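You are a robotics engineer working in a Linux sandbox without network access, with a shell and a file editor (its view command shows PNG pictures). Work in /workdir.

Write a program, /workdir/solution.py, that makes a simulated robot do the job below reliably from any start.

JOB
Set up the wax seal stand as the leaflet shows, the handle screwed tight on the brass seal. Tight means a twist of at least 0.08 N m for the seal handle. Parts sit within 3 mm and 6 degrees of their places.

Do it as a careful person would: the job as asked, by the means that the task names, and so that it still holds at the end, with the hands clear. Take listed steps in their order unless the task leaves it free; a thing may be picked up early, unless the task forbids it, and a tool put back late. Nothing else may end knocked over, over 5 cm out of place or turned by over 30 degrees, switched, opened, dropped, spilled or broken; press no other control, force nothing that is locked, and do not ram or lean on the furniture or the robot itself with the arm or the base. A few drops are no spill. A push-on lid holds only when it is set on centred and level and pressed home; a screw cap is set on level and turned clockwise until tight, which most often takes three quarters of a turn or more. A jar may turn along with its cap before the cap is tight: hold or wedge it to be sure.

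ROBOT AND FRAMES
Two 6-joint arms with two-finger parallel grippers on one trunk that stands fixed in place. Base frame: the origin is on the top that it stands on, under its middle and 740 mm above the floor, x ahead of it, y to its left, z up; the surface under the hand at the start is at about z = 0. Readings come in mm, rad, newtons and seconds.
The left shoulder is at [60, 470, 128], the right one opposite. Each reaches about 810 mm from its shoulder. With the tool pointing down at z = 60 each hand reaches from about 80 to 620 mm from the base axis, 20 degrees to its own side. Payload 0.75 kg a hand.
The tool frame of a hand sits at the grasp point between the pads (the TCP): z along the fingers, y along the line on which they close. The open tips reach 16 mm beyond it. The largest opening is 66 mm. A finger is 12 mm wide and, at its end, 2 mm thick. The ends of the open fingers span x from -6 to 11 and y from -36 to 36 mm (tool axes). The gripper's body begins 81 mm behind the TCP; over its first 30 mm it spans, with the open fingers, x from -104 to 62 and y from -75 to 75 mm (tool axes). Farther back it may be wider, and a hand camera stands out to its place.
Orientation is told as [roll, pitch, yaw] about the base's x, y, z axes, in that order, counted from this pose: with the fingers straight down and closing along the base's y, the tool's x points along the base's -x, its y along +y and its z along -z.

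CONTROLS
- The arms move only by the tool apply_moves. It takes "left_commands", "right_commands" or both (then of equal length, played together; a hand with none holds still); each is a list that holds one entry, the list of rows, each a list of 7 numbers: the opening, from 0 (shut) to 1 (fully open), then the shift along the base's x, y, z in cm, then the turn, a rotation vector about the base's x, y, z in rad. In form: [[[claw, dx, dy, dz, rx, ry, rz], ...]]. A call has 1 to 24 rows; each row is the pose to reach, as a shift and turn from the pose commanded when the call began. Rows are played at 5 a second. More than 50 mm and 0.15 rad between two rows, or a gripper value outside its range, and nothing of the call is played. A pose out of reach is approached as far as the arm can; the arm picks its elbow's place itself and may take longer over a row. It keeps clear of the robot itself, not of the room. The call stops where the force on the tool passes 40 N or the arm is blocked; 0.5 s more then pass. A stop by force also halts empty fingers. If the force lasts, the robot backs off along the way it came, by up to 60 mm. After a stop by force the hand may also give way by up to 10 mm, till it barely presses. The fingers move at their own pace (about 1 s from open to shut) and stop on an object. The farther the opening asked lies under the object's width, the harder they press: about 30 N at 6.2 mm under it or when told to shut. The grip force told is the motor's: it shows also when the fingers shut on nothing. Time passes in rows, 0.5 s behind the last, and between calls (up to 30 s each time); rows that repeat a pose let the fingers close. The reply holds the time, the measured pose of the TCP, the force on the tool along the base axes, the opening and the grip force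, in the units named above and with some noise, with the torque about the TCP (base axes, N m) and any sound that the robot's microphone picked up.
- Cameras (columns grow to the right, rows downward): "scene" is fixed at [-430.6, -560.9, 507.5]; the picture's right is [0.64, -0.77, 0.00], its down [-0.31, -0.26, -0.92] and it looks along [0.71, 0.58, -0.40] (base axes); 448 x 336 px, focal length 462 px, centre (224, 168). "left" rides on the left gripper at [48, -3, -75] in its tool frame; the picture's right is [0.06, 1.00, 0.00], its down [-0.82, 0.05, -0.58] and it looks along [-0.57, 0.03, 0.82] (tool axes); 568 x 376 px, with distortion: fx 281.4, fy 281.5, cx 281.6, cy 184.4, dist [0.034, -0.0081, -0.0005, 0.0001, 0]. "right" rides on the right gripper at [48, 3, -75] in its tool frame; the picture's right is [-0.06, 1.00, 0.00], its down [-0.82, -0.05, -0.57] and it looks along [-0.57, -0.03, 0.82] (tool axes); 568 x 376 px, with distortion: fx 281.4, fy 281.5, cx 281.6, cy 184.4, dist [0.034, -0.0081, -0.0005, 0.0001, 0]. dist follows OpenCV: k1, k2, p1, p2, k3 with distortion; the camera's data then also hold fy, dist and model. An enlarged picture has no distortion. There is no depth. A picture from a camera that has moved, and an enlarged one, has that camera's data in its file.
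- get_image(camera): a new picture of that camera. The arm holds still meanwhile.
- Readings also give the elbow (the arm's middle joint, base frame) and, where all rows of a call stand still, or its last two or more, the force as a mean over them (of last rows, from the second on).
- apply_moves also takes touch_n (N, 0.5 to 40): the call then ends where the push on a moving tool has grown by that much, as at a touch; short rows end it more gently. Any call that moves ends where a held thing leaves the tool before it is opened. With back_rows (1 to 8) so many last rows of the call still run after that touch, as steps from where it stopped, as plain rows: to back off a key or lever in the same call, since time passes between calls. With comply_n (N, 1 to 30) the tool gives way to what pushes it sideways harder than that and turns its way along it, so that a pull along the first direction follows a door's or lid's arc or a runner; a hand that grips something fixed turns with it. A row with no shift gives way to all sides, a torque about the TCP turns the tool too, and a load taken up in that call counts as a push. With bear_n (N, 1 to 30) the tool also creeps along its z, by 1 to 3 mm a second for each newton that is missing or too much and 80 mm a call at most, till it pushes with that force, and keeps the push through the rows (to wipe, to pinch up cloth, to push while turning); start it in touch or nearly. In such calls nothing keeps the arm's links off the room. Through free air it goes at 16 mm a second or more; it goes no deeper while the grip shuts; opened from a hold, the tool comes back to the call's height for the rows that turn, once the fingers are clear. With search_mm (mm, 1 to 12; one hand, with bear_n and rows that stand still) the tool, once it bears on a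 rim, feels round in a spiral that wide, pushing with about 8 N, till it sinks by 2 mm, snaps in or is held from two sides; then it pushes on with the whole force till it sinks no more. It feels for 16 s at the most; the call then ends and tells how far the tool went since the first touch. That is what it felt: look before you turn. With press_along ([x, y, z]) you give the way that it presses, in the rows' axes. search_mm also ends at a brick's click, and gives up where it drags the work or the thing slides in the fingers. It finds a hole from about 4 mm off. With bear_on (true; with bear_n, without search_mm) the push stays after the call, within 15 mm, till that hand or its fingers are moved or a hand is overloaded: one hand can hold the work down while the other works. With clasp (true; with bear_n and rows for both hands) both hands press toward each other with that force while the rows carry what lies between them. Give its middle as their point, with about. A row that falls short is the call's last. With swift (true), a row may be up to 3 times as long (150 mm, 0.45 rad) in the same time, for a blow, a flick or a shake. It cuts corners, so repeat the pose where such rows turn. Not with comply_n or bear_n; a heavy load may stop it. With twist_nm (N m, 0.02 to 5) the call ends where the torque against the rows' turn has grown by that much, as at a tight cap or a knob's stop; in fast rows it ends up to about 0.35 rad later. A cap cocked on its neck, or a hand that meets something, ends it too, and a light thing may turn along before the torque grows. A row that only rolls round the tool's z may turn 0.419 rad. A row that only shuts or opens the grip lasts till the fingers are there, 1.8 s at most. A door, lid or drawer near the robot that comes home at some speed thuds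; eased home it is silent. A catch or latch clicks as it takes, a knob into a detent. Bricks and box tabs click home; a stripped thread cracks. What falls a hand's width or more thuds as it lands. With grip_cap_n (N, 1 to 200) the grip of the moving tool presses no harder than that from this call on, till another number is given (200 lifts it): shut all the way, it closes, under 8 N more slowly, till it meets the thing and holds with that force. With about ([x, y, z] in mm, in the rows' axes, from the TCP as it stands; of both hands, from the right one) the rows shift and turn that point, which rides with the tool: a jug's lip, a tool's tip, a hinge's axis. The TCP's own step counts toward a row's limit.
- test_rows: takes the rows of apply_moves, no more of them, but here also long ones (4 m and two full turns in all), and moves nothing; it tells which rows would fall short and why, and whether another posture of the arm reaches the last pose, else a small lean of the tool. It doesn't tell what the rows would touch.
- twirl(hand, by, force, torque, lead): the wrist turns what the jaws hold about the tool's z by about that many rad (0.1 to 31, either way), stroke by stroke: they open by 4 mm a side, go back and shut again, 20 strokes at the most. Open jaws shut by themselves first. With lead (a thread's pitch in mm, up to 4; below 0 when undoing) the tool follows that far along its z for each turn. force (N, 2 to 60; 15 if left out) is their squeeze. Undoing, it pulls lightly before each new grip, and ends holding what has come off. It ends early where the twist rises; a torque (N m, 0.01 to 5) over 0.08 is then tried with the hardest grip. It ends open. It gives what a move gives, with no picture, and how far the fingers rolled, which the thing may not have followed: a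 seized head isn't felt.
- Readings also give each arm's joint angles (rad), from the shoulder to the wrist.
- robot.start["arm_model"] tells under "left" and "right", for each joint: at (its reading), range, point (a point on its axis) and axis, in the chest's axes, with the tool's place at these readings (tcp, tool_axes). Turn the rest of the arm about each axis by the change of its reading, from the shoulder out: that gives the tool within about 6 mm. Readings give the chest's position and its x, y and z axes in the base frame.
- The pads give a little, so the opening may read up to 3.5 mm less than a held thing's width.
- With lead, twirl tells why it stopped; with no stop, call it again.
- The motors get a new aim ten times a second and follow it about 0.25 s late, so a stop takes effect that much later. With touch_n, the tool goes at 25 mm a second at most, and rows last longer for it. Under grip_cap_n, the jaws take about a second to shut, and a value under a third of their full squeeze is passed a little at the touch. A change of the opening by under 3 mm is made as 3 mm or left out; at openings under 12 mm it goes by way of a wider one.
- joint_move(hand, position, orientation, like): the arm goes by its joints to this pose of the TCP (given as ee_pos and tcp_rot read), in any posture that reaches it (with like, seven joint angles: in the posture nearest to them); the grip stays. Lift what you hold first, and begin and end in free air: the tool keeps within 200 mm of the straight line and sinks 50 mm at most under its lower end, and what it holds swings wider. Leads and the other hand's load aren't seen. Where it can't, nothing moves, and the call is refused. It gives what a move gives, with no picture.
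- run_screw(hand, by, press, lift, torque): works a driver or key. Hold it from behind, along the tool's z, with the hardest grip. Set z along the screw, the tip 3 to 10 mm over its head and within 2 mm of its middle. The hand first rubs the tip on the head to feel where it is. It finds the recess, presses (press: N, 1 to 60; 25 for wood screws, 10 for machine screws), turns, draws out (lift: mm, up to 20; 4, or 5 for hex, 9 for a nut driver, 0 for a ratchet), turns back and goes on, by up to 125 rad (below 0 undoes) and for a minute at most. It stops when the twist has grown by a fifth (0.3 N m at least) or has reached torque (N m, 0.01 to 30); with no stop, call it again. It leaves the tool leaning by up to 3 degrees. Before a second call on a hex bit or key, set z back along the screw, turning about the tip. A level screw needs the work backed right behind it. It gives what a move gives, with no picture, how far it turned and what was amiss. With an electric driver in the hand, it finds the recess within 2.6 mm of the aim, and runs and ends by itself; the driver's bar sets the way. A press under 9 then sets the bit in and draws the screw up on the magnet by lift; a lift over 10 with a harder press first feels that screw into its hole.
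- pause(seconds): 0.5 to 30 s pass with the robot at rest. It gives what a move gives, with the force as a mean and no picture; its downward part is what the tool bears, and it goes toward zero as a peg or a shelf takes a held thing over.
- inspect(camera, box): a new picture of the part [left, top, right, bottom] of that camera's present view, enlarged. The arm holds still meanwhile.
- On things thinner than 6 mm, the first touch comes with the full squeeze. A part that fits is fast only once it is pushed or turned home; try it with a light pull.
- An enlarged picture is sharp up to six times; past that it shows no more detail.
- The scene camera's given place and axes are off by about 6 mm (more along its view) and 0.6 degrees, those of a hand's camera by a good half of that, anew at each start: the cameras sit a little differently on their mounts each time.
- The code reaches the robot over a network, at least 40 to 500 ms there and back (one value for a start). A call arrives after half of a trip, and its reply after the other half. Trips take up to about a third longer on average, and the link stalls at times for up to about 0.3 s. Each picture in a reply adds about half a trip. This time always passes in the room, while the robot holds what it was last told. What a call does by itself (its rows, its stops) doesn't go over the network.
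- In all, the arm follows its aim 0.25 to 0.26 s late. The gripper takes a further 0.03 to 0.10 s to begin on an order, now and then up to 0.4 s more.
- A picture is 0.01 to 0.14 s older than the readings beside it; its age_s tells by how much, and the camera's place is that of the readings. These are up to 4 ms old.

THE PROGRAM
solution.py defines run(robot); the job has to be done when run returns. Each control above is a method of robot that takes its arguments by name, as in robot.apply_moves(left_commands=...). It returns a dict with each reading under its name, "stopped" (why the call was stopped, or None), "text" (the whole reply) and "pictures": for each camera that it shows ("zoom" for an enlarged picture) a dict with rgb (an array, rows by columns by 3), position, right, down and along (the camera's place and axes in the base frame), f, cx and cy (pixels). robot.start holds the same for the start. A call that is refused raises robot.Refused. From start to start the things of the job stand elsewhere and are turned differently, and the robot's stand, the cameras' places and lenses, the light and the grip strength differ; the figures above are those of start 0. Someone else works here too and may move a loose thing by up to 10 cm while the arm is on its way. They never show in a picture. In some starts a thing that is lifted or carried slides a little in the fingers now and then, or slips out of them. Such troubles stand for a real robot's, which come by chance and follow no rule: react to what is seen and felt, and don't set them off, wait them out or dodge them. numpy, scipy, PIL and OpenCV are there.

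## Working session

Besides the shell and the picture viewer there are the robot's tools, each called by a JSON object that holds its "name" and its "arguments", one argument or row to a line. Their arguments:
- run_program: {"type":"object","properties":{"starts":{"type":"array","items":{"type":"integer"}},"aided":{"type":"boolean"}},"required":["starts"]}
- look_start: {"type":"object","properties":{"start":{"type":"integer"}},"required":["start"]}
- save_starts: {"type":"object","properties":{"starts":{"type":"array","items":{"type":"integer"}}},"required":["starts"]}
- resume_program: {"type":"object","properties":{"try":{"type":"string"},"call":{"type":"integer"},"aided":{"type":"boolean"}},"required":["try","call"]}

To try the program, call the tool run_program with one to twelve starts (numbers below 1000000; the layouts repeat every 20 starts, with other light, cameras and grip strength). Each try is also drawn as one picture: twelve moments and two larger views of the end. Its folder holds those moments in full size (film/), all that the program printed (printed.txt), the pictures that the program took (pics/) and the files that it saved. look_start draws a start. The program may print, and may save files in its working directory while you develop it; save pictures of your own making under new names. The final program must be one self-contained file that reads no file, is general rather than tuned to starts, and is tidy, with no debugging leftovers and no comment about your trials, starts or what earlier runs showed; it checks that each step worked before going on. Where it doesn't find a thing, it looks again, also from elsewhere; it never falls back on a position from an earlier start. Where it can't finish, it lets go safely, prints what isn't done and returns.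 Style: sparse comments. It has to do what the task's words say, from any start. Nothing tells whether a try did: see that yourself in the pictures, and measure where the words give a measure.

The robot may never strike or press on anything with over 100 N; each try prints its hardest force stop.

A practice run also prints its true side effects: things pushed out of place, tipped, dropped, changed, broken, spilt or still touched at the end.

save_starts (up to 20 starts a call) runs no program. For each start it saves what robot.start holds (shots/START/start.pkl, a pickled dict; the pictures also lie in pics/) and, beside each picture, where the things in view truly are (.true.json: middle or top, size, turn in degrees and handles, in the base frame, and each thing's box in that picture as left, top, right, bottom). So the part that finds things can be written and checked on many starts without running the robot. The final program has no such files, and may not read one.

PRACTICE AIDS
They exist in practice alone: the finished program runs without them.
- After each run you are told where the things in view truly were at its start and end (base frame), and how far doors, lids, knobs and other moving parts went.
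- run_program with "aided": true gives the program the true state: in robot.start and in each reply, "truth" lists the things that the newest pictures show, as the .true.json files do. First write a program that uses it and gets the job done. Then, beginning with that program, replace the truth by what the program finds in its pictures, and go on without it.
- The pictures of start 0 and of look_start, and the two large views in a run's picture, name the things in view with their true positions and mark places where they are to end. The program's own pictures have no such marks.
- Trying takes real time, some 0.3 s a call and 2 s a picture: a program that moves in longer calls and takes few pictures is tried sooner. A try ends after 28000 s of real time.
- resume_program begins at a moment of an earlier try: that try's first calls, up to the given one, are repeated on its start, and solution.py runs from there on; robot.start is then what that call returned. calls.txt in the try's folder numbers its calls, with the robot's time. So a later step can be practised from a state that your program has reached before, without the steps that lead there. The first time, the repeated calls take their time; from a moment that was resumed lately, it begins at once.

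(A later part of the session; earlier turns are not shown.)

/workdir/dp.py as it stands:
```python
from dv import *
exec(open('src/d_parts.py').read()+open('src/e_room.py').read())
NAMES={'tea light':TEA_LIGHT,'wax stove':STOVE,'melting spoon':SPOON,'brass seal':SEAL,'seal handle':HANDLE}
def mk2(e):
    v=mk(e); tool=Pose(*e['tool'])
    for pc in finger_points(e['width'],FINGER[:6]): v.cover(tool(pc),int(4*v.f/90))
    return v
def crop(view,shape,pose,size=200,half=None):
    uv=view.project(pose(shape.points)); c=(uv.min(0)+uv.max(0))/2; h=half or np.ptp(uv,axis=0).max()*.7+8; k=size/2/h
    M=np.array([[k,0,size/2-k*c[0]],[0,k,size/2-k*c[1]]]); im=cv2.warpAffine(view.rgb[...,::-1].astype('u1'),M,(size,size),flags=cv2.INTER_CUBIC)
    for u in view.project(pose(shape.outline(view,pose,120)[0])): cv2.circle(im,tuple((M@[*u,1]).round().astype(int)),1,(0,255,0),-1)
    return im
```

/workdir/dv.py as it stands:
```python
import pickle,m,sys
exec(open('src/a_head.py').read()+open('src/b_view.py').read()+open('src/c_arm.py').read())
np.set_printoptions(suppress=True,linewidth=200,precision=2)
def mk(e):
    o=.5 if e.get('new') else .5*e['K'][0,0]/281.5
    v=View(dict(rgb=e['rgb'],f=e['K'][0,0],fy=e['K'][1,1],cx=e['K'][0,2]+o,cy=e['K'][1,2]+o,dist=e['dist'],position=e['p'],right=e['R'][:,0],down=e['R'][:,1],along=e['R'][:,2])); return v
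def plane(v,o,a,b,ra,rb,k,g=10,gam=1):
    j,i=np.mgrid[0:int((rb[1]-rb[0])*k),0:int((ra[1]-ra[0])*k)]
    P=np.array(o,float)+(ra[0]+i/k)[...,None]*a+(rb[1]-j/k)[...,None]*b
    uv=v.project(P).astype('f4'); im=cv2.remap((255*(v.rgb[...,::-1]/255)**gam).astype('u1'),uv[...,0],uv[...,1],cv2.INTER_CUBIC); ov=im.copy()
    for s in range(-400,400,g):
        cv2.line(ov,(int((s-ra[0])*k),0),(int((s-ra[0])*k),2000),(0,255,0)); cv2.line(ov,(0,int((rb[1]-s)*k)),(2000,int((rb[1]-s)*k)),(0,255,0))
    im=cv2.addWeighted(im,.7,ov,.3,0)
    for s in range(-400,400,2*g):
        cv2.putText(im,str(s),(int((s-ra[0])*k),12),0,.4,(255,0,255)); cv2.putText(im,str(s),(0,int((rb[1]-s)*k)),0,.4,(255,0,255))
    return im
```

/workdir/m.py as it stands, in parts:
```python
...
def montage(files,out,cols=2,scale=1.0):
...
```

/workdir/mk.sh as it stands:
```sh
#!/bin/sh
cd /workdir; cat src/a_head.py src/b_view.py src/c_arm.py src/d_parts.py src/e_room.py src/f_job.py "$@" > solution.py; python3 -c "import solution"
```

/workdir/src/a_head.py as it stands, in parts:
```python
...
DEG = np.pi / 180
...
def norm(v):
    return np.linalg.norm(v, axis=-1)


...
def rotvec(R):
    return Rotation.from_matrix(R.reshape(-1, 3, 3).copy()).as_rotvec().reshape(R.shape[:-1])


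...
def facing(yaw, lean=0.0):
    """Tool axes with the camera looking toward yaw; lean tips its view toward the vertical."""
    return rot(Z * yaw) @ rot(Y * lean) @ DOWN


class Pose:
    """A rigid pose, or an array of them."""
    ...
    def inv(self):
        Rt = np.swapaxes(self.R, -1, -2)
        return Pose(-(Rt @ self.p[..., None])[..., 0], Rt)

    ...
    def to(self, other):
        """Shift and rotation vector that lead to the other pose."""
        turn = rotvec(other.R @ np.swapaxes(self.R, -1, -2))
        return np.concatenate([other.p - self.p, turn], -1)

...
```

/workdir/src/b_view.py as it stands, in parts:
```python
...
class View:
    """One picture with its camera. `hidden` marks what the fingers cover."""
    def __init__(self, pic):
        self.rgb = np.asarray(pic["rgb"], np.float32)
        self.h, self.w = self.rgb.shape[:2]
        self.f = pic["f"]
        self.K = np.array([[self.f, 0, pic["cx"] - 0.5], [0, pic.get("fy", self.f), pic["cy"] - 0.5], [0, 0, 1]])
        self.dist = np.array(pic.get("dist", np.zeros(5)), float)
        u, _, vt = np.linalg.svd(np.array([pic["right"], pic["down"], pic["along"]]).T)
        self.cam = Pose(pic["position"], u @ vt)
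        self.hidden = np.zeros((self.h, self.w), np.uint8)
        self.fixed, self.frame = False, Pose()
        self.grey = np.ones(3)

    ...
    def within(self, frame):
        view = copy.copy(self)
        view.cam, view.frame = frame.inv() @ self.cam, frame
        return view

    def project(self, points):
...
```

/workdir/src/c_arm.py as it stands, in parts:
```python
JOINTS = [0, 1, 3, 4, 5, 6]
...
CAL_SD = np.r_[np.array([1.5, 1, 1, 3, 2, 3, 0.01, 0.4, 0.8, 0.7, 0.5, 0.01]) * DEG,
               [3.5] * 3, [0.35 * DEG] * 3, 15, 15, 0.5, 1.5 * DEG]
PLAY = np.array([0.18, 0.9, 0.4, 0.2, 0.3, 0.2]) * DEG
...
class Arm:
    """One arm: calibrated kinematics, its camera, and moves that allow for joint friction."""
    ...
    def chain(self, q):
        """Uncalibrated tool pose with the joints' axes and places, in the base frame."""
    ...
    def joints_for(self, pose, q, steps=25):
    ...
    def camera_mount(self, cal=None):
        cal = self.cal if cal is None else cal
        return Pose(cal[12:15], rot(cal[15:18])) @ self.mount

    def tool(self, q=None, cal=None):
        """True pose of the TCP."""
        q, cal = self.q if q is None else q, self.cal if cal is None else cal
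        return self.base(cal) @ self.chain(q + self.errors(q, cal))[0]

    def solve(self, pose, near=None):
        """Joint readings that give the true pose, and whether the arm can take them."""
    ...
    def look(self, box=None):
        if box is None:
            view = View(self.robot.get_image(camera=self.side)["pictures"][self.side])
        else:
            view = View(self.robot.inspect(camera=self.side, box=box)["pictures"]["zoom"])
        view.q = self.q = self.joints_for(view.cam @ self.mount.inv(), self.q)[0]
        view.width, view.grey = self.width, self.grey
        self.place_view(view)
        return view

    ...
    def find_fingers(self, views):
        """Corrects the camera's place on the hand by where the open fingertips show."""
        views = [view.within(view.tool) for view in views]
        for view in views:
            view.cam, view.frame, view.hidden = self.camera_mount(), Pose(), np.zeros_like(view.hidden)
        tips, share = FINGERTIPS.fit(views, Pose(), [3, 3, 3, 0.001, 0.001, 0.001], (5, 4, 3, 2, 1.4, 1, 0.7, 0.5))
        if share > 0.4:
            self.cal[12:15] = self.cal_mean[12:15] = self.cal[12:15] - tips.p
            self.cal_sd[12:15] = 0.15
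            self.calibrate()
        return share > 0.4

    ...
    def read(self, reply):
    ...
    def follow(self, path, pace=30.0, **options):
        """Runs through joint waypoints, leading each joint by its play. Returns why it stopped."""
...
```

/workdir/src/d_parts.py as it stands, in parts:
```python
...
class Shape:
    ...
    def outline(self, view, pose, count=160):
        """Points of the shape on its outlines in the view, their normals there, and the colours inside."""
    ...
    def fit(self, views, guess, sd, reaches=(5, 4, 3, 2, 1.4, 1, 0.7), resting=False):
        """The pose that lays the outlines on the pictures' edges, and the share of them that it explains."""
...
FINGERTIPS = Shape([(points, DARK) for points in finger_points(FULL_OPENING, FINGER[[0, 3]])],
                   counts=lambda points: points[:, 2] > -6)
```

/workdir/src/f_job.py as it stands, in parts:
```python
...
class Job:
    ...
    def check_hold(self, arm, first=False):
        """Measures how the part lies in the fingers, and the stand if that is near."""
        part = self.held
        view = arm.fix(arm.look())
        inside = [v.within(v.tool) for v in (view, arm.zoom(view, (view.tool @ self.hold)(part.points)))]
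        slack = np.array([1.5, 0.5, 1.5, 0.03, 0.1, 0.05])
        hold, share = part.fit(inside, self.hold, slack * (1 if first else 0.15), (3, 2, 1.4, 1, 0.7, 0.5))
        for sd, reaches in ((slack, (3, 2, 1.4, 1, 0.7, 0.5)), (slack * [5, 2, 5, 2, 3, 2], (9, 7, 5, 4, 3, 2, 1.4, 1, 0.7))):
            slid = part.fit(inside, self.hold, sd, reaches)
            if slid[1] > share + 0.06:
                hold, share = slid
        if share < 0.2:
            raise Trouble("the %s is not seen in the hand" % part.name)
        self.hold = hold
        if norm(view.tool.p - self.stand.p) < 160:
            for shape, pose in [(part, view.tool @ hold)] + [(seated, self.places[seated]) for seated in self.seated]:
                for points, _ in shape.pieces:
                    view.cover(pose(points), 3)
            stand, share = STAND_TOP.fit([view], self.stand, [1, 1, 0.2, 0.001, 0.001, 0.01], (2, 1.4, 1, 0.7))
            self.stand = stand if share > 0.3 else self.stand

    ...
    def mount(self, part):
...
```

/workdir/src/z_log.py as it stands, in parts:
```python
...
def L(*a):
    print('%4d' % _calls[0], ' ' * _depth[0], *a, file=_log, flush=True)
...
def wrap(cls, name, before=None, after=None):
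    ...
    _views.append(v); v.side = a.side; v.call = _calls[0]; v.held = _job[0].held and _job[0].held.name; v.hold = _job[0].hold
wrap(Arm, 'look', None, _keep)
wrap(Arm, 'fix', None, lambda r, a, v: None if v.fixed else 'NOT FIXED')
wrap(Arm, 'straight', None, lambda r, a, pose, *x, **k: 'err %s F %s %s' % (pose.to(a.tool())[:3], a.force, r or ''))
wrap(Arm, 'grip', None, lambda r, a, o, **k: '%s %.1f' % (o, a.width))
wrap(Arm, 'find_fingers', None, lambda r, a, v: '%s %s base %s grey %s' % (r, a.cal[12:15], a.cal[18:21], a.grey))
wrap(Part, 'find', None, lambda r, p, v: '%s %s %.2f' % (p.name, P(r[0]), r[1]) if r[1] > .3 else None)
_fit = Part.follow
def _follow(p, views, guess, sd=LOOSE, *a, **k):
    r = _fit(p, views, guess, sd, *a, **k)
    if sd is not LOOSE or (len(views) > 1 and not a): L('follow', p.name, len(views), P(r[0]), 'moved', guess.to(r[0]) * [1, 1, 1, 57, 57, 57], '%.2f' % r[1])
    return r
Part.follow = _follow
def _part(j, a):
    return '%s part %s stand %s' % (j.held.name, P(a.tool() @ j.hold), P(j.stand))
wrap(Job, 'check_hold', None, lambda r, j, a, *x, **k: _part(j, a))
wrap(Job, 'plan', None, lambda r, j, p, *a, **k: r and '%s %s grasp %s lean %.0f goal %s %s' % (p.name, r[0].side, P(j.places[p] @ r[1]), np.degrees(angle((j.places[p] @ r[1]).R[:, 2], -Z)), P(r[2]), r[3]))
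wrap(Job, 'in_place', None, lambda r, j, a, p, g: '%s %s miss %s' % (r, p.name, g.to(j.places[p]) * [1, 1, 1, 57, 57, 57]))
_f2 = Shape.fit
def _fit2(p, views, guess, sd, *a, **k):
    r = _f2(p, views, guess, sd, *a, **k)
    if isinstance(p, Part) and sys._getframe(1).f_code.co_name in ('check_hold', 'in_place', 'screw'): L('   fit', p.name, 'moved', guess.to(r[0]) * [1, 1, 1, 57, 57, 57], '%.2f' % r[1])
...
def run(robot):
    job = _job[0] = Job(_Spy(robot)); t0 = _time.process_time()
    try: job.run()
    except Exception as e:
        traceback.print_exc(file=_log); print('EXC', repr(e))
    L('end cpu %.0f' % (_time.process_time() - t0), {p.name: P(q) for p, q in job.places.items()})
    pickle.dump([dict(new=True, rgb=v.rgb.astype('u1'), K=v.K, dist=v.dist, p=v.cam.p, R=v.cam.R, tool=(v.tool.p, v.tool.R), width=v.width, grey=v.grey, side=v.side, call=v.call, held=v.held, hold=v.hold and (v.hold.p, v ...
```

View /workdir/v/a.png

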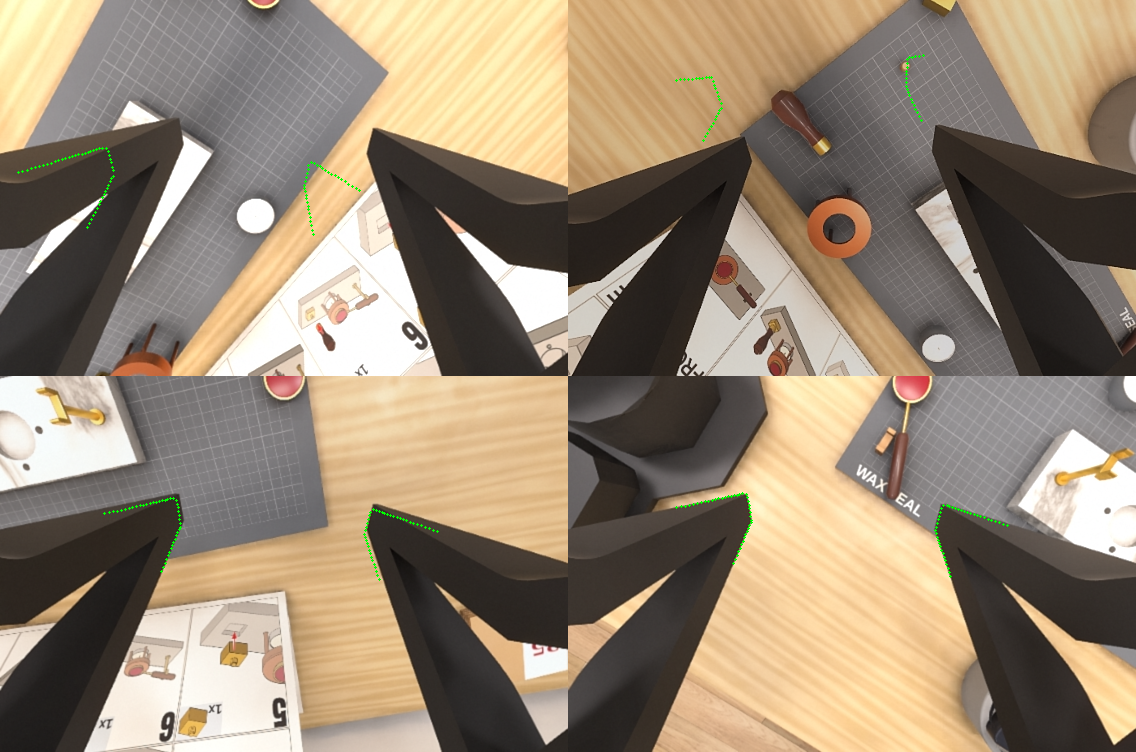

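```bash
cd /workdir && cat > t1.py <<'E'
from dp import *
for run in ('010_start2','010_start9','009_start0'):
  V=pickle.load(open('runs/%s/views.pkl'%run,'rb'))
  V=[e for e in V if e['side']=='left'][:5]
  ims=[];vs=[]
  cam=Pose(*V[-1]['tool']).inv()@mk(V[-1]).cam
  for e in V:
    v=mk(e); v.cam=cam; vs.append(v)
  tips,sh=FINGERTIPS.fit(vs, Pose(), [3, 3, 3, 0.001, 0.001, 0.001], (5, 4, 3, 2, 1.4, 1, 0.7, 0.5)); print(tips.p,sh,[FINGERTIPS.fit([v], tips, [3, 3, 3, 0.001, 0.001, 0.001], (1, 0.7, 0.5))[1].round(2) for v in vs], [e['width'] for e in V])
  if run=='010_start2':
   for v in vs:
    M=np.array([[3,0,-3*130],[0,3,-3*100.]]); im=cv2.warpAffine(v.rgb[...,::-1].astype('u1'),M,(960,300),flags=cv2.INTER_CUBIC)
    for u in v.project(tips(FINGERTIPS.outline(v,tips)[0])): cv2.circle(im,tuple((M@[*u,1]).round().astype(int)),1,(0,255,0),-1)
    ims.append(im)
   m.montage(ims[2:5],'v/a.png',1)
E
python3 t1.py
```

```text
[ 0.68 -0.56 -1.82] 0.3499611030986039 [np.float64(0.25), np.float64(0.39), np.float64(0.24), np.float64(0.26), np.float64(0.31)] [66.0, 66.0, 66.0, 66.0, 66.0]
[-0.21 -0.09 -0.02] 0.7946884372042583 [np.float64(0.65), np.float64(0.69), np.float64(0.63), np.float64(0.71), np.float64(0.67)] [66.0, 66.0, 66.0, 66.0, 66.0]
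[-0.44 -0.09 -0.59] 0.47038878715802057 [np.float64(0.65), np.float64(0.7), np.float64(0.64), np.float64(0.57), np.float64(0.63)] [65.9, 65.9, 65.9, 65.9, 65.9]
```

View /workdir/v/a.png

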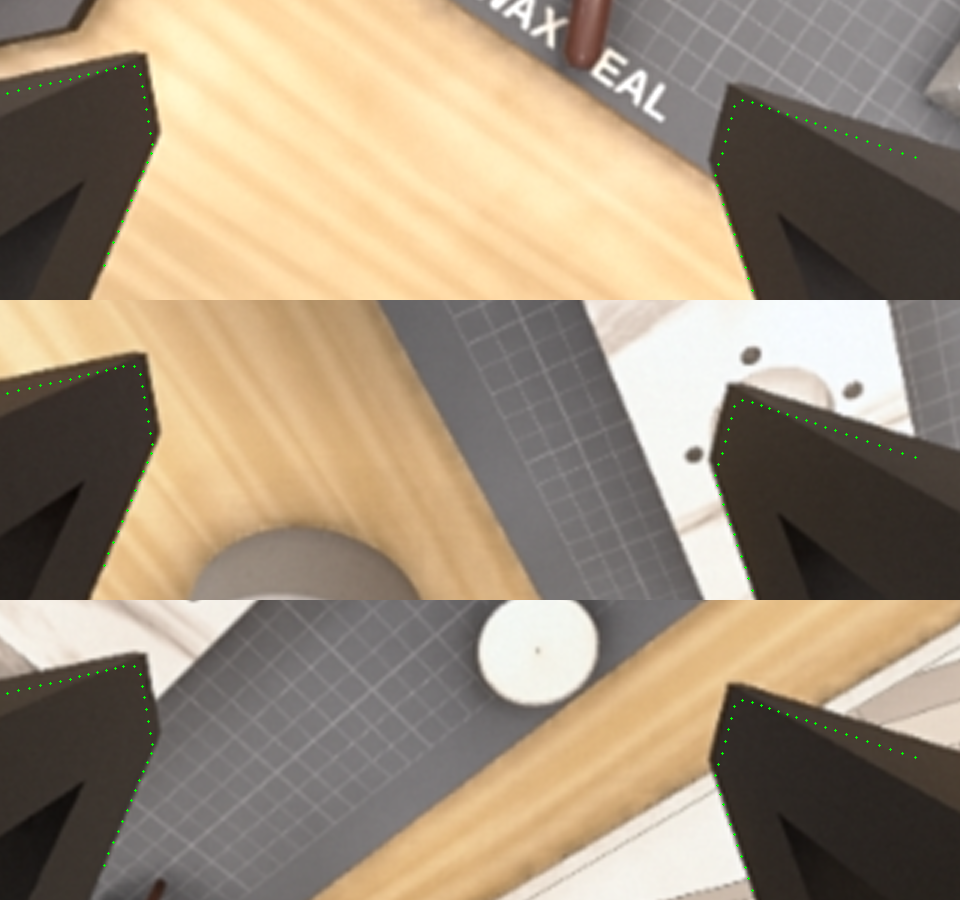

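```bash
cd /workdir && cat > ed.py <<'E'
def sub(f,a,b,n=1):
    f='/workdir/src/%s.py'%f
    s=open(f).read(); assert s.count(a)>=1,(f,a); open(f,'w').write(s.replace(a,b) if n==0 else s.replace(a,b,n))
def cut(f,a,b,new):
    f='/workdir/src/%s.py'%f
    s=open(f).read(); i=s.index(a); k=s.index(b,i); open(f,'w').write(s[:i]+new+s[k:])
E
python3 - <<'E'
from ed import *
cut('c_arm','        views = [view.within(view.tool) for view in views]','        if share > 0.4:','''        brightest = np.max([view.rgb for view in views], axis=0)
        view = View({**views[0].picture, "rgb": brightest * 80 / np.percentile(brightest.max(2), 70)})
        view.cam = self.camera_mount()
        fits = [FINGERTIPS.fit([view], Pose(shift), [5, 5, 5, 0.001, 0.001, 0.001], (6, 5, 4, 3, 2, 1.4, 1, 0.7, 0.5))
                for shift in (0 * Z, 4 * Z, -4 * Z)]
        tips, share = max(fits, key=lambda fit: fit[1])
''')
sub('b_view','        self.rgb = np.asarray(pic["rgb"], np.float32)','        self.picture, self.rgb = pic, np.asarray(pic["rgb"], np.float32)')
sub('z_log',"wrap(Arm, 'look', None, _keep)","""wrap(Arm, 'look', None, _keep)
_look = Arm.look
def _look2(a, box=None):
    q = a.q.copy(); t = a.tool(); v = _look(a, box)
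    if np.abs(q - a.q).max() > .001: L('   crept', np.degrees(a.q - q), t.to(a.tool())[:3])
    return v
Arm.look = _look2
_fix = Arm.fix
def _fix2(a, v):
    t = a.tool(); r = _fix(a, v)
    if v.fixed and norm(t.p - a.tool().p) > .7: L('   refix', t.to(a.tool()) * [1, 1, 1, 57, 57, 57], 'resid', a.fixes[-1][1].to(v.cam) * [1, 1, 1, 57, 57, 57], 'sd', np.sqrt(np.diag(a.fixes[-1][2]))[:3])
    return r
Arm.fix = _fix2
_follow0 = Arm.follow
def _follow1(a, path, *x, **k):
    q = a.q.copy(); lag = a.lag.copy(); r = _follow0(a, path, *x, **k)
    if VERB: L('      q', a.q, 'want', np.degrees(path[-1] - q), 'err', np.degrees(a.q - path[-1]), 'lag0', np.degrees(lag), 'play', np.degrees(a.play))
    return r
Arm.follow = _follow1
VERB = 1""")
sub('z_log',"    pickle.dump([dict(new","""    pickle.dump(dict(arms=[(a.cal, a.q, a.width) for a in job.arms], start={k: v for k, v in robot.start.items() if k != 'pictures'} | dict(pictures={s: robot.start['pictures'][s] for s in ('left', 'right')}), places={p.name: (q.p, q.R) for p, q in job.places.items()}, seated=[p.name for p in job.seated], held=job.held and job.held.name), open('state.pkl', 'wb'))
    pickle.dump([dict(new""")
E
cat > t1.py <<'E'
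from dp import *
import glob
for f in glob.glob('runs/00[79]*/col.pkl')+glob.glob('runs/0*/views.pkl'):
  V=pickle.load(open(f,'rb'))
  if isinstance(V,dict): V=V['views']
  for side in('left','right'):
    W=[e for e in V if e['side']==side and e['K'][0,0]<320 and e['width']>65][:5]
    if len(W)<2: continue
    cam=Pose(*W[-1]['tool']).inv()@mk(W[-1]).cam
    b=np.max([e['rgb'] for e in W],0).astype('f4'); view=View({**mk(W[0]).picture,'rgb':b*80/np.percentile(b.max(2),70)}); view.cam=cam
    fits = [FINGERTIPS.fit([view], Pose(shift), [5, 5, 5, 0.001, 0.001, 0.001], (6, 5, 4, 3, 2, 1.4, 1, 0.7, 0.5)) for shift in (0 * Z, 4 * Z, -4 * Z)]
    print(f[5:17],side,*['%s %.2f'%(a.p,s) for a,s in fits])
E
python3 t1.py; ./mk.sh src/z_log.py
```

```text
Traceback (most recent call last):
  File "/workdir/t1.py", line 7, in <module>
    W=[e for e in V if e['side']==side and e['K'][0,0]<320 and e['width']>65][:5]
                       ~^^^^^^^^
TypeError: list indices must be integers or slices, not str
```

```bash
cd /workdir && cat src/dev_collect.py | tail -25; ls runs/007*/ | head -20
```

```text
        return True
    def park(a):
        q,ok=a.solve(a.base()@Pose([300,a.sign*440,220],facing(-a.sign*.3))); s=a.follow([q])
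        if s: print(s)
    for a in arms:
        q,ok=a.solve(Pose([250,a.sign*170,210],facing(-a.sign*60*DEG,20*DEG))); s=a.follow([q])
        if s: print(s)
    for a in arms:
        v=a.look(); keep(v,'first'); r=locate(a,v); print(r and (r[0]-S[:2],r[1]),end=' ')
        a.cal[18:21]=a.cal_mean[18:21]=-S; a.place_view(v); a.fix(v); keep(v,'survey')
    for a in arms: park(a)
    for a in arms:
        for P,yaw,sl in(([80,230,10],20,15),([-90,230,10],170,15),([-40,40,10],110,15),([90,40,10],40,20)):
            if aim(a,np.array(P)*[1,a.sign,1.],290,-a.sign*yaw,sl,-.25): keep(a.fix(a.look()),'survey')
        keep(a.look([140,60,424,248]),'finger')
        T.update({t['name']:t for t in a.reply['truth']})
        for name in('tea light','wax stove','melting spoon','brass seal','seal handle'):
            if name not in T: continue
            P=np.array(T[name]['centre'])-S
            if (P[1]>0)!=(a.sign>0): continue
            for yaw,dist,sl in((50,200,25),(130,170,20)):
                if aim(a,P,dist,-a.sign*yaw,sl): keep(a.fix(a.look()),name)
        park(a)
    print(''.join('01'[e['fixed']] for e in out if e['tag'] not in('first','finger')))
    pickle.dump((out,S),open('col.pkl','wb'))
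runs/007_start21/:
calls.txt
col.pkl
film
film.png
pics
printed.txt
solution.py

runs/007_start23/:
calls.txt
col.pkl
film
film.png
pics
printed.txt
solution.py

runs/007_start24/:
calls.txt
```

```bash
cd /workdir && sed -i "s/  if isinstance(V,dict): V=V\['views'\]/  if isinstance(V,tuple): V=V[0]/" t1.py && python3 t1.py
```

```text
007_start37/ left [-0.05 -2.67  0.3 ] 0.80 [-0.05 -2.67  0.37] 0.80 [-0.05 -2.67  0.24] 0.80
007_start37/ right [ 1.14 -0.77 -0.6 ] 0.80 [ 1.13 -0.77 -0.57] 0.80 [ 1.14 -0.77 -0.63] 0.80
007_start23/ left [-2.05 -0.03  1.04] 0.81 [-2.06 -0.03  1.06] 0.81 [-2.05 -0.03  1.03] 0.81
007_start23/ right [-0.71  0.83 -1.07] 0.80 [-0.72  0.83 -1.06] 0.80 [-0.71  0.83 -1.09] 0.80
007_start34/ left [-1.17 -1.57  1.4 ] 0.81 [-1.18 -1.57  1.43] 0.81 [-1.16 -1.58  1.37] 0.81
007_start34/ right [-0.57  1.61 -0.64] 0.80 [-0.57  1.61 -0.6 ] 0.80 [-0.55  1.62 -0.68] 0.80
007_start30/ left [-1.74  0.54  0.88] 0.80 [-1.74  0.54  0.89] 0.80 [-1.73  0.54  0.86] 0.80
007_start30/ right [-1.66  0.9  -0.76] 0.80 [-1.66  0.9  -0.74] 0.80 [-1.65  0.9  -0.78] 0.80
007_start24/ left [-0.2   0.17  0.63] 0.81 [-0.2   0.17  0.65] 0.81 [-0.19  0.17  0.62] 0.81
007_start24/ right [ 0.53  0.97 -1.26] 0.79 [ 0.52  0.97 -1.23] 0.79 [ 0.54  0.97 -1.29] 0.79
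007_start21/ left [-0.25  0.3   0.66] 0.81 [-0.26  0.3   0.72] 0.81 [-0.25  0.3   0.6 ] 0.81
007_start21/ right [-0.24  0.54 -0.08] 0.80 [-0.24  0.54 -0.06] 0.80 [-0.24  0.54 -0.09] 0.80
009_start0/v left [-0.18 -0.04 -0.03] 0.80 [-0.18 -0.04 -0.01] 0.80 [-0.17 -0.04 -0.05] 0.80
009_start0/v right [ 0.06 -0.01 -0.22] 0.80 [ 0.06 -0.01 -0.2 ] 0.80 [ 0.07 -0.01 -0.24] 0.80
010_start2/v left [ 1.24 -0.59  1.24] 0.81 [ 1.23 -0.59  1.26] 0.81 [ 1.24 -0.59  1.22] 0.81
010_start9/v left [-0.18 -0.12  0.02] 0.80 [-0.19 -0.12  0.04] 0.80 [-0.18 -0.12  0.01] 0.80
010_start9/v right [ 0.24 -0.1   1.4 ] 0.48 [ 0.34 -0.11  2.15] 0.53 [ 0.02 -0.09  0.19] 0.47
```

{"name": "run_program", "arguments": {
  "starts": [9]
}}

```text
start 9: the program ran to its end; ended at 202 s after 153 calls; force stops 0; side effects: none; picture: runs/011_start9/film.png
truly, at the start (base frame, mm): tea light middle [290.0, 191.0, 15.0], turned 78.0 degrees; wax stove middle [331.0, -54.0, 35.0], turned -1.0 degrees; melting spoon middle [170.0, 168.0, 15.0], turned -77.0 degrees; brass seal middle [192.0, -243.0, 21.0], turned 115.0 degrees; seal handle middle [264.0, -268.0, 20.0], turned 0.0 degrees; marble stand middle [195.0, -25.0, 47.0], turned -90.0 degrees; wax seal stand leaflet middle [499.0, 14.0, 133.0], turned -85.0 degrees; wax seal board middle [215.0, -25.0, 10.0], turned -90.0 degrees; jute twine middle [530.0, -455.0, 37.0], turned 90.0 degrees
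truly, at the end (base frame, mm): tea light middle [195.0, -25.0, 30.0], turned 38.0 degrees; wax stove middle [331.0, -54.0, 35.0], turned -1.0 degrees; melting spoon middle [170.0, 168.0, 15.0], turned -77.0 degrees; brass seal middle [192.0, -243.0, 21.0], turned 115.0 degrees; seal handle middle [264.0, -270.0, 20.0], turned -61.0 degrees; marble stand middle [195.0, -25.0, 47.0], turned -90.0 degrees; wax seal board middle [215.0, -25.0, 10.0], turned -90.0 degrees; wax seal stand leaflet middle [499.0, 14.0, 133.0], turned -85.0 degrees
EXC Trouble('the tea light could not be put in its place')
```

```bash
cd /workdir && cut -c1-220 runs/011_start9/log.txt | awk '$1>=36 && $1<=70' | grep -v '  fit '
```

```text
  36          q [ 0.91  0.19  1.99 -0.05  0.95 -1.91] want [ 0.1   1.64  0.74 -0.13 -2.33 -0.34] err [-0.15 -0.24  0.12  0.2  -0.11 -0.68] lag0 [-0.08  0.9   0.36  0.07 -0.24 -0.18] play [0.18 0.9  0.36 0.2  0.24 0.18]
  36   straight -> err [0.24 0.26 1.  ] F [ 1.9 -0.7  5.6] 
  37          q [ 0.91  0.2   2.   -0.05  0.93 -1.91] want [ 0.15  0.91  0.29 -0.21 -0.98  0.68] err [ 0.04  0.02  0.04  0.08  0.07 -0.26] lag0 [ 0.18  0.9   0.36 -0.2  -0.24 -0.18] play [0.18 0.9  0.36 0.2  0.24 0.23]
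  37   straight -> err [-0.73  0.2  -0.34] F [0.3 1.  6.5] 
  38          q [ 0.91  0.21  2.   -0.06  0.92 -1.89] want [-0.04  0.32  0.15 -0.08 -0.61  0.26] err [ 0.1  -0.06  0.1  -0.56 -0.04  0.61] lag0 [ 0.14  0.9   0.32 -0.2  -0.24  0.23] play [0.18 0.9  0.36 0.2  0.24 0.23]
  38   straight -> err [ 0.48  0.94 -0.04] F [ 0.  -0.6  6.8] 
  39   grip -> 0 36.6
  40          q [ 0.91  0.19  1.98 -0.06  0.97 -1.9 ] want [-0.   -1.57 -0.94  0.02  2.54 -0.03] err [-0.05  0.35 -0.34  0.2   0.4  -0.34] lag0 [-0.18  0.9   0.26 -0.2  -0.24  0.23] play [0.18 0.9  0.36 0.2  0.24 0.23]
  40   straight -> err [-0.08 -0.3  -0.8 ] F [ 3.2 -2.2 -7.1] 
  41       crept [-0.05  0.29 -0.3  -0.45 -0.1   0.2 ] [ 2.47 -0.43 -0.53]
  42   check_hold -> tea light part [ 94.96 215.82  22.22] [-4.  12.9 -0.6] stand [0. 0. 0.] [0. 0. 0.]
  42  seat left 
  43         q [ 0.91  0.1   1.89 -0.05  1.14 -1.91] want [-0.   -5.12 -4.88  0.07 10.05 -0.14] err [-0.01 -0.21  0.17  0.87  0.05 -0.44] lag0 [-0.13 -0.9  -0.36 -0.2   0.24  0.23] play [0.18 0.9  0.36 0.2  0.24 0.23]
  44         q [ 1.41  0.5   1.34 -0.28  1.17 -2.02] want [ 28.88  22.87 -32.25 -13.1    2.45  -6.22] err [-0.1   0.12  0.43  0.01 -0.68 -0.24] lag0 [-0.12 -0.9  -0.36  0.2   0.24 -0.23] play [0.18 0.9  0.36 0.2  0.24 0.
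  45         q [ 1.41  0.53  1.37 -0.29  1.13 -1.99] want [ 0.1   1.1   1.68 -0.34 -2.58  1.07] err [ 0.17  0.09 -0.1  -0.2   0.16  0.28] lag0 [ 0.18  0.9  -0.36 -0.2   0.24 -0.23] play [0.18 0.9  0.36 0.2  0.24 0.23]
  46       crept [-0.08  0.21 -0.32 -0.32  0.02 -0.04] [ 1.96 -1.01  0.06]
  47   check_hold -> tea light part [-4.19  0.45 42.01] [ -1.7   4.1 -42.7] stand [ 0.14  0.13 -0.03] [ 0.  0. -0.]
  48          q [ 1.44  0.53  1.36 -0.38  1.14 -1.9 ] want [ 1.58  0.56 -0.14 -5.15  0.66  5.94] err [ 0.19 -0.27  0.35  0.44 -0.08 -0.21] lag0 [ 0.01  0.9   0.36 -0.2  -0.24  0.23] play [0.18 0.9  0.36 0.2  0.26 0.23]
  48   straight -> err [-3.18  0.74  0.12] F [-0.6 16.2 -1.6] 
  49          q [ 1.44  0.54  1.37 -0.39  1.12 -1.88] want [-0.19  0.67  0.17 -0.57 -0.8   0.54] err [-0.13 -0.2   0.44  0.04 -0.34  0.14] lag0 [ 0.18  0.9  -0.36 -0.2   0.26  0.23] play [0.18 0.9  0.29 0.2  0.21 0.23]
  49   straight -> err [ 0.74  1.11 -0.52] F [-1.5  1.5  4.4] 
  50          q [ 1.44  0.55  1.37 -0.39  1.12 -1.88] want [ 0.13  0.4  -0.18 -0.11 -0.09  0.03] err [-0.11  0.01  0.1   0.06 -0.24  0.02] lag0 [-0.05  0.9   0.29 -0.2  -0.21  0.23] play [0.18 0.9  0.29 0.2  0.21 0.23]
  50   straight -> err [ 0.69 -0.07 -0.61] F [-1.6 14.7  0.8] 
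  51       crept [-0.12  0.32 -0.52 -0.28  0.17 -0.08] [ 2.2  -1.37  0.15]
  52   check_hold -> tea light part [ 2.5  -1.2  32.44] [ -0.1  -0.5 -39.9] stand [ 0.18  0.11 -0.07] [ 0.  0. -0.]
  53          q [ 1.44  0.55  1.38 -0.38  1.12 -1.89] want [ 0.08 -0.07  0.23  0.42  0.09 -0.24] err [ 0.2  -0.19  0.51  0.18 -0.25  0.02] lag0 [ 0.18  0.9  -0.29 -0.2   0.03  0.21] play [0.18 0.9  0.26 0.16 0.21 0.23]
  53   straight -> err [-2.63  0.99 -1.11] F [ 2.5 -5.7 -0.4] 
  54          q [ 1.44  0.55  1.37 -0.39  1.12 -1.89] want [-0.2   0.23 -0.46 -0.19  0.18  0.  ] err [ 0.16 -0.22  0.04 -0.09  0.09 -0.04] lag0 [-0.02  0.36  0.26  0.16  0.21 -0.23] play [0.18 0.9  0.26 0.16 0.21 0.23]
  54   straight -> err [-1.12 -0.09  1.85] F [-2.1 16.8 -1. ] 
  55          q [ 1.44  0.55  1.37 -0.38  1.12 -1.89] want [-0.16  0.22 -0.04  0.09 -0.09  0.04] err [-0.08 -0.07 -0.07  0.26 -0.16  0.06] lag0 [-0.18  0.9  -0.26 -0.07  0.12 -0.15] play [0.18 0.9  0.26 0.16 0.21 0.23]
  55   straight -> err [-0.02 -0.84  0.81] F [-2.2  7.4  3.1] 
  56          q [ 1.44  0.56  1.37 -0.38  1.12 -1.89] want [ 0.08  0.07  0.07 -0.26  0.16 -0.06] err [-0.04  0.02 -0.06  0.09  0.1  -0.17] lag0 [-0.1   0.9  -0.19 -0.09 -0.05  0.16] play [0.18 0.9  0.26 0.16 0.21 0.23]
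  56   straight -> err [ 0.16  0.19 -0.02] F [0.7 3.5 2.3] 
  57          q [ 1.44  0.56  1.37 -0.38  1.11 -1.88] want [ 0.04  0.33  0.47 -0.21 -0.82  0.44] err [-0.02 -0.02 -0.01  0.14 -0.08 -0.08] lag0 [ 0.18  0.88  0.26 -0.16  0.11 -0.06] play [0.18 0.9  0.26 0.16 0.21 0.23]
  57   straight -> err [-0.26 -0.29  0.1 ] F [ 0.4 -2.3  5.3] 
  58       crept [-0.02  0.27 -0.35 -0.42  0.14  0.15] [ 1.6  -0.86 -0.2 ]
  59       crept [-0.    0.01  0.08 -0.01 -0.06  0.03] [-0.    0.24 -0.5 ]
  59   check_hold -> tea light part [ 4.8  -2.56 27.68] [ -0.8 -12.1 -40.1] stand [ 0.11  0.22 -0.08] [ 0.  0. -0.]
  60          q [ 1.37  0.63  1.23 -0.19  1.27 -2.04] want [-3.84  4.29 -8.28 11.57  8.89 -9.46] err [ 0.11 -0.3   0.29  0.18  0.13  0.14] lag0 [ 0.18  0.9   0.26 -0.16 -0.21  0.23] play [0.18 0.9  0.26 0.16 0.21 0.23]
  60   straight -> err [-1.87  1.08  1.15] F [-3.6 17.3 -0.2] 
  60   let_go left
  61    grip -> 49 48.4
  62           q [ 1.37  0.64  1.21 -0.18  1.3  -2.05] want [ 0.16 -0.73 -1.06  0.07  1.8  -0.08] err [-0.08  0.79 -0.19  0.17  0.15 -0.27] lag0 [-0.18  0.9  -0.26  0.16  0.21 -0.23] play [0.18 0.9  0.26 0.16 0.21 0.23]
  62    straight -> err [ 0.03  0.68 -6.26] F [ 1.8 -3.1 -7. ] 
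  63           q [ 1.38  0.62  1.15 -0.18  1.38 -2.06] want [ 0.4  -1.48 -3.23  0.14  4.73 -0.2 ] err [ 0.03  0.33 -0.23  0.13 -0.04 -0.35] lag0 [ 0.18 -0.9  -0.26 -0.01  0.21  0.04] play [0.18 0.9  0.26 0.16 0.21 0.23]
  63    straight -> err [-0.52 -1.01 -1.83] F [ 1.  -1.3 -8.1] 
  64      crept [-0.09  0.33 -0.51 -0.35  0.14 -0.03] [ 2.31 -1.07 -0.16]
  65  in_place -> False tea light miss [  4.26   0.36   4.1    1.73 -16.81   2.13]
  65  reach_for tea light
  65   plan -> tea light right grasp [ 0.46 -0.36 49.97] [ -3.1 163.1   2.5] lean 17 goal [ 0.11  0.21 22.92] [  0.   0. -40.] True
  67         q [ 0.21 -0.37  1.93 -0.09  1.6  -0.07] want [-68.98 -57.47  48.48   7.25   8.45 111.81] err [ 2.12  0.67 -3.45 -2.03  4.24  2.55] lag0 [ 0.18 -0.9  -0.26  0.03  0.21 -0.23] play [0.18 0.9  0.26 0.16 0.21 0.
  68         q [ 0.17 -0.38  1.99 -0.06  1.54 -0.11] want [-2.12 -0.67  3.45  2.03 -4.24 -2.55] err [-0.02 -0.13 -0.07 -0.04  0.31 -0.16] lag0 [-0.18 -0.9   0.26  0.16  0.21  0.23] play [0.18 0.9  0.26 0.16 0.27 0.2 ]
  69         q [ 1.29  0.11  1.82 -0.04  0.96 -0.05] want [ 64.13  28.83  -9.64  -0.29 -32.9    6.24] err [ 0.18  0.16  0.93 -0.41  0.04  0.85] lag0 [-0.18 -0.9   0.4   0.2  -0.24 -0.24] play [0.18 0.9  0.4  0.2  0.24 0.
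  70      crept [ 0.02 -0.   -0.01 -0.22  0.19  0.18] [ 0.32 -0.69 -0.07]
  70       refix [-0.52  0.71  0.12 -0.01 -0.05  0.06] resid [ 0.49 -0.43 -0.02  0.09  0.09  0.04] sd [0.4  0.3  0.17]
```

```bash
cd /workdir && cat > t1.py <<'E'
from dp import *
class R: pass
for s in (0,1,2,3,9):
  r=R(); r.start=pickle.load(open('shots/%d/start.pkl'%s,'rb'))
  for side in('left','right'):
    a=Arm(r,side); print(s,side,a.mount.p,np.degrees(rotvec(a.mount.R)), np.degrees(a.q-np.array(r.start[side+'_joint angles'])[JOINTS]), a.chain(a.q)[0].p-r.start[side+'_ee_pos'])
print({k:v for k,v in r.start['pictures']['left'].items() if k!='rgb'})
st=pickle.load(open('runs/011_start9/state.pkl','rb'))['start']; r.start=st
for side in('left','right'):
    a=Arm(r,side); print(s,side,a.mount.p,np.degrees(rotvec(a.mount.R)), np.degrees(a.q-np.array(r.start[side+'_joint angles'])[JOINTS]))
E
python3 t1.py; grep crept runs/011_start9/log.txt | head -14; grep -n "keys\|get_image" src/dev_*.py | head
```

```text
0 left [ 47.06  -2.9  -74.12] [-28.06 -26.41  83.66] [-0.06 -0.01 -0.01  0.08 -0.04 -0.08] [-0. -0.  0.]
0 right [ 47.52   2.57 -75.29] [-26.77 -28.43  90.29] [ 0.03  0.06  0.01  0.05 -0.06 -0.04] [-0.  0. -0.]
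1 left [ 48.55  -4.08 -73.6 ] [-28.07 -26.48  83.73] [-0.07  0.05 -0.01  0.06 -0.    0.01] [-0.  0.  0.]
1 right [ 48.33   2.32 -75.29] [-26.82 -28.51  90.3 ] [0.01 0.01 0.05 0.02 0.03 0.08] [ 0. -0.  0.]
2 left [ 48.75  -2.22 -73.6 ] [-28.11 -26.45  83.59] [-0.02  0.   -0.16 -0.02  0.14 -0.02] [-0.  0. -0.]
2 right [ 48.38   3.13 -74.9 ] [-26.98 -28.49  90.19] [ 0.    0.09 -0.03 -0.02  0.1   0.01] [-0. -0.  0.]
3 left [ 48.12  -1.96 -73.99] [-28.01 -26.42  83.62] [ 0.04 -0.08  0.11  0.02 -0.13  0.09] [ 0. -0.  0.]
3 right [ 48.12   3.27 -74.99] [-26.87 -28.51  90.19] [ 0.01  0.04  0.07 -0.04 -0.05  0.03] [-0. -0.  0.]
9 left [ 46.77  -3.54 -73.8 ] [-28.22 -26.55  83.58] [-0.01  0.06  0.01  0.04 -0.    0.05] [-0.  0. -0.]
9 right [ 47.48   2.57 -75.  ] [-27.03 -28.68  90.13] [-0.02 -0.1   0.03  0.04  0.05 -0.05] [-0.  0. -0.]
{'position': array([234.5,  69.4, 352.9]), 'right': array([-0.06,  1.  ,  0.01]), 'down': array([0.82, 0.04, 0.57]), 'along': array([ 0.57,  0.04, -0.82]), 'f': 281.4, 'cx': 281.6, 'cy': 184.4, 'fy': 281.5, 'dist': array([ 0.03, -0.01, -0.  ,  0.  ,  0.  ]), 'model': 'radial', 'age_s': 0.021}
9 left [ 46.77  -3.54 -73.8 ] [-28.22 -26.55  83.58] [-0.01  0.06  0.01  0.04 -0.    0.05]
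9 right [ 47.48   2.57 -75.  ] [-27.03 -28.68  90.13] [-0.02 -0.1   0.03  0.04  0.05 -0.05]
   2      crept [-0.14  0.01 -0.04 -0.14  0.17 -0.12] [0.9  1.07 0.31]
   4      crept [ 0.01 -0.04  0.04 -0.08  0.11  0.03] [-0.12 -0.61  0.21]
   7      crept [ 0.06 -0.15  0.16 -0.04 -0.05  0.05] [-0.46  0.5   0.01]
   9      crept [-0.22  0.06 -0.01 -0.32  0.04 -0.27] [ 2.02 -0.48  0.29]
  13      crept [-0.22  0.    0.03 -0.31  0.07 -0.3 ] [ 2.47  0.88 -0.16]
  16      crept [-0.07 -0.03  0.07 -0.08  0.13 -0.13] [ 0.46  0.97 -0.1 ]
  19      crept [ 0.03 -0.05  0.06  0.02  0.05  0.06] [-0.49 -0.18  0.08]
  22      crept [-0.08 -0.08  0.16 -0.23  0.14 -0.  ] [ 1.39 -0.83  0.16]
  24      crept [-0.03 -0.03  0.06 -0.19 -0.02  0.1 ] [ 0.81 -0.37 -0.12]
  26      crept [-0.   -0.08  0.18 -0.08 -0.05 -0.  ] [ 0.01 -0.66 -0.36]
  29      crept [-0.2   0.15 -0.08 -0.28  0.   -0.14] [ 1.55  1.2  -0.58]
  32      crept [-0.12  0.27 -0.31 -0.4  -0.08  0.02] [ 2.73 -0.2  -0.28]
  41       crept [-0.05  0.29 -0.3  -0.45 -0.1   0.2 ] [ 2.47 -0.43 -0.53]
  46       crept [-0.08  0.21 -0.32 -0.32  0.02 -0.04] [ 1.96 -1.01  0.06]
```

```bash
cd /workdir && cat > src/dev_mount.py <<'E'


def run(robot):
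    np.set_printoptions(suppress=True, linewidth=200, precision=2)
    a = Arm(robot, 'left'); f = open('log.txt', 'w')
    print(a.mount.p, file=f)
    for x, y, z, yaw in ((250, 170, 210, -60), (250, 170, 210, 30), (200, 0, 150, -30), (200, 0, 100, -30), (200, 0, 100, 100), (350, 300, 150, 0)):
        a.follow([a.solve(Pose([x, y, z], facing(yaw * DEG)))[0]])
        t0 = a.chain(a.q)[0]
        for k in range(2):
            r = robot.get_image(camera='left')
            m = a.chain(a.q)[0].inv() @ View(r['pictures']['left']).cam
            print(x, y, z, yaw, k, m.p, np.degrees(rotvec(m.R)), t0.to(a.chain(a.q)[0])[:3], [k for k in r] if x == 350 else '', file=f)
            if k == 0: a.read(robot.pause(seconds=1.0))
    f.close()
E
cat src/a_head.py src/b_view.py src/c_arm.py src/d_parts.py src/e_room.py src/dev_mount.py > solution.py
```

```text
(no output)
```

{"name": "run_program", "arguments": {
  "starts": [9]
}}

```text
start 9: the program ran to its end; ended at 29 s after 24 calls; force stops 0; side effects: none; picture: runs/012_start9/film.png
truly, at the start (base frame, mm): tea light middle [290.0, 191.0, 15.0], turned 78.0 degrees; wax stove middle [331.0, -54.0, 35.0], turned -1.0 degrees; melting spoon middle [170.0, 168.0, 15.0], turned -77.0 degrees; brass seal middle [192.0, -243.0, 21.0], turned 115.0 degrees; seal handle middle [264.0, -268.0, 20.0], turned 0.0 degrees; marble stand middle [195.0, -25.0, 47.0], turned -90.0 degrees; wax seal stand leaflet middle [499.0, 14.0, 133.0], turned -85.0 degrees; wax seal board middle [215.0, -25.0, 10.0], turned -90.0 degrees; jute twine middle [530.0, -455.0, 37.0], turned 90.0 degrees
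truly, at the end (base frame, mm): tea light middle [290.0, 191.0, 15.0], turned 78.0 degrees; wax stove middle [331.0, -54.0, 35.0], turned -1.0 degrees; melting spoon middle [170.0, 168.0, 15.0], turned -77.0 degrees; brass seal middle [192.0, -243.0, 21.0], turned 115.0 degrees; seal handle middle [264.0, -268.0, 20.0], turned 0.0 degrees; envelope pack middle [520.0, 465.0, 10.0], turned -83.0 degrees; wax seal stand leaflet middle [499.0, 14.0, 133.0], turned -85.0 degrees; marble stand middle [195.0, -25.0, 47.0], turned -90.0 degrees; wax seal board middle [215.0, -25.0, 10.0], turned -90.0 degrees; jute twine middle [530.0, -455.0, 37.0], turned 90.0 degrees
```

```bash
cd /workdir && cat runs/012_start9/log.txt
```

```text
[ 46.77  -3.54 -73.8 ]
250 170 210 -60 0 [ 47.44  -2.34 -73.76] [-28.2  -26.4   83.61] [0. 0. 0.] 
250 170 210 -60 1 [ 47.37  -2.24 -73.81] [-28.16 -26.4   83.71] [ 0.   0.2 -0. ] 
250 170 210 30 0 [ 47.51  -3.61 -73.82] [-28.19 -26.62  83.58] [0. 0. 0.] 
250 170 210 30 1 [ 47.51  -3.61 -73.82] [-28.17 -26.65  83.58] [-0.3 -0.1  0.4] 
200 0 150 -30 0 [ 47.15  -2.9  -73.63] [-28.34 -26.46  83.62] [0. 0. 0.] 
200 0 150 -30 1 [ 47.11  -2.76 -73.53] [-28.33 -26.49  83.63] [-0.1 -0.3  0.1] 
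200 0 100 -30 0 [ 47.01  -2.7  -73.66] [-28.29 -26.49  83.59] [0. 0. 0.] 
200 0 100 -30 1 [ 46.78  -2.69 -73.66] [-28.3  -26.43  83.63] [-0.3  0.2 -0.5] 
200 0 100 100 0 [ 48.21  -3.55 -73.78] [-27.93 -26.55  83.59] [0. 0. 0.] 
200 0 100 100 1 [ 48.21  -3.55 -73.88] [-27.92 -26.54  83.58] [ 0.1 -0.2 -0. ] 
350 300 150 0 0 [ 47.18  -3.24 -73.88] [-28.19 -26.57  83.64] [0. 0. 0.] ['stopped', 'text', 'taken', 'pictures']
350 300 150 0 1 [ 47.    -3.11 -73.73] [-28.27 -26.57  83.6 ] [ 0.1  0.5 -0.2] ['stopped', 'text', 'taken', 'pictures']
```

```bash
cd /workdir && python3 - <<'E'
from ed import *
sub('c_arm','''        view.q = self.q = self.joints_for(view.cam @ self.mount.inv(), self.q)[0]
        view.width, view.grey = self.width, self.grey
''','''        view.q, view.width, view.grey = self.q, self.width, self.grey
''')
cut('c_arm','        fits = [FINGERTIPS.fit(','        if share > 0.4:','''        tips, share = FINGERTIPS.fit([view], Pose(), [5, 5, 5, 0.001, 0.001, 0.001], (6, 5, 4, 3, 2, 1.4, 1, 0.7, 0.5))
''')
sub('c_arm','[0.35 * DEG] * 3','[0.4 * DEG] * 3')
sub('f_job','''        for sd, reaches in ((slack, (3, 2, 1.4, 1, 0.7, 0.5)), (slack * [5, 2, 5, 2, 3, 2], (9, 7, 5, 4, 3, 2, 1.4, 1, 0.7))):
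            slid = part.fit(inside, self.hold, sd, reaches)
            if slid[1] > share + 0.06:
''','''        for sd, reaches, gain in ((slack, (3, 2, 1.4, 1, 0.7, 0.5), 0.08),
                                  (slack * [5, 2, 5, 2, 3, 2], (9, 7, 5, 4, 3, 2, 1.4, 1, 0.7, 0.5), 0.15)):
            slid = part.fit(inside, self.hold, sd, reaches) if share < 0.6 else (hold, 0)
            if slid[1] > share + gain:
''')
sub('z_log','VERB = 1','VERB = 0')
E
./mk.sh src/z_log.py
```

```text
(no output)
```

{"name": "run_program", "arguments": {
  "starts": [2,9]
}}

```text
start 2: the program ran to its end; ended at 54 s after 28 calls; force stops 0; side effects: none; picture: runs/013_start2/film.png
truly, at the start (base frame, mm): tea light middle [306.0, 90.0, 15.0], turned 148.0 degrees; wax stove middle [301.0, -110.0, 35.0], turned 121.0 degrees; melting spoon middle [155.0, 246.0, 15.0], turned 25.0 degrees; brass seal middle [107.0, -220.0, 21.0], turned 28.0 degrees; seal handle middle [276.0, -206.0, 20.0], turned 94.0 degrees; wax seal stand leaflet middle [484.0, 8.0, 133.0], turned -94.0 degrees; marble stand middle [195.0, 25.0, 47.0], turned -90.0 degrees; wax seal board middle [215.0, 25.0, 10.0], turned -90.0 degrees; jute twine middle [530.0, -405.0, 37.0], turned 90.0 degrees
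truly, at the end (base frame, mm): tea light middle [306.0, 90.0, 15.0], turned 148.0 degrees; wax stove middle [301.0, -110.0, 35.0], turned 121.0 degrees; melting spoon middle [155.0, 246.0, 15.0], turned 25.0 degrees; brass seal middle [107.0, -220.0, 21.0], turned 28.0 degrees; seal handle middle [276.0, -206.0, 20.0], turned 94.0 degrees; jute twine middle [530.0, -405.0, 37.0], turned 90.0 degrees
EXC Trouble('there is no free way for the left arm')

start 9: the program ran to its end; ended at 130 s after 86 calls; force stops 0; side effects: none; picture: runs/013_start9/film.png
truly, at the start (base frame, mm): tea light middle [290.0, 191.0, 15.0], turned 78.0 degrees; wax stove middle [331.0, -54.0, 35.0], turned -1.0 degrees; melting spoon middle [170.0, 168.0, 15.0], turned -77.0 degrees; brass seal middle [192.0, -243.0, 21.0], turned 115.0 degrees; seal handle middle [264.0, -268.0, 20.0], turned 0.0 degrees; marble stand middle [195.0, -25.0, 47.0], turned -90.0 degrees; wax seal stand leaflet middle [499.0, 14.0, 133.0], turned -85.0 degrees; wax seal board middle [215.0, -25.0, 10.0], turned -90.0 degrees; jute twine middle [530.0, -455.0, 37.0], turned 90.0 degrees
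truly, at the end (base frame, mm): tea light middle [195.0, -25.0, 30.0], turned 69.0 degrees; wax stove middle [331.0, -54.0, 35.0], turned -1.0 degrees; melting spoon middle [170.0, 168.0, 15.0], turned -77.0 degrees; brass seal middle [192.0, -243.0, 21.0], turned 115.0 degrees; seal handle middle [264.0, -270.0, 20.0], turned -61.0 degrees; jute twine middle [530.0, -455.0, 37.0], turned 90.0 degrees; envelope pack middle [520.0, 465.0, 10.0], turned -83.0 degrees
EXC Trouble('the stove could not be put in its place')
```

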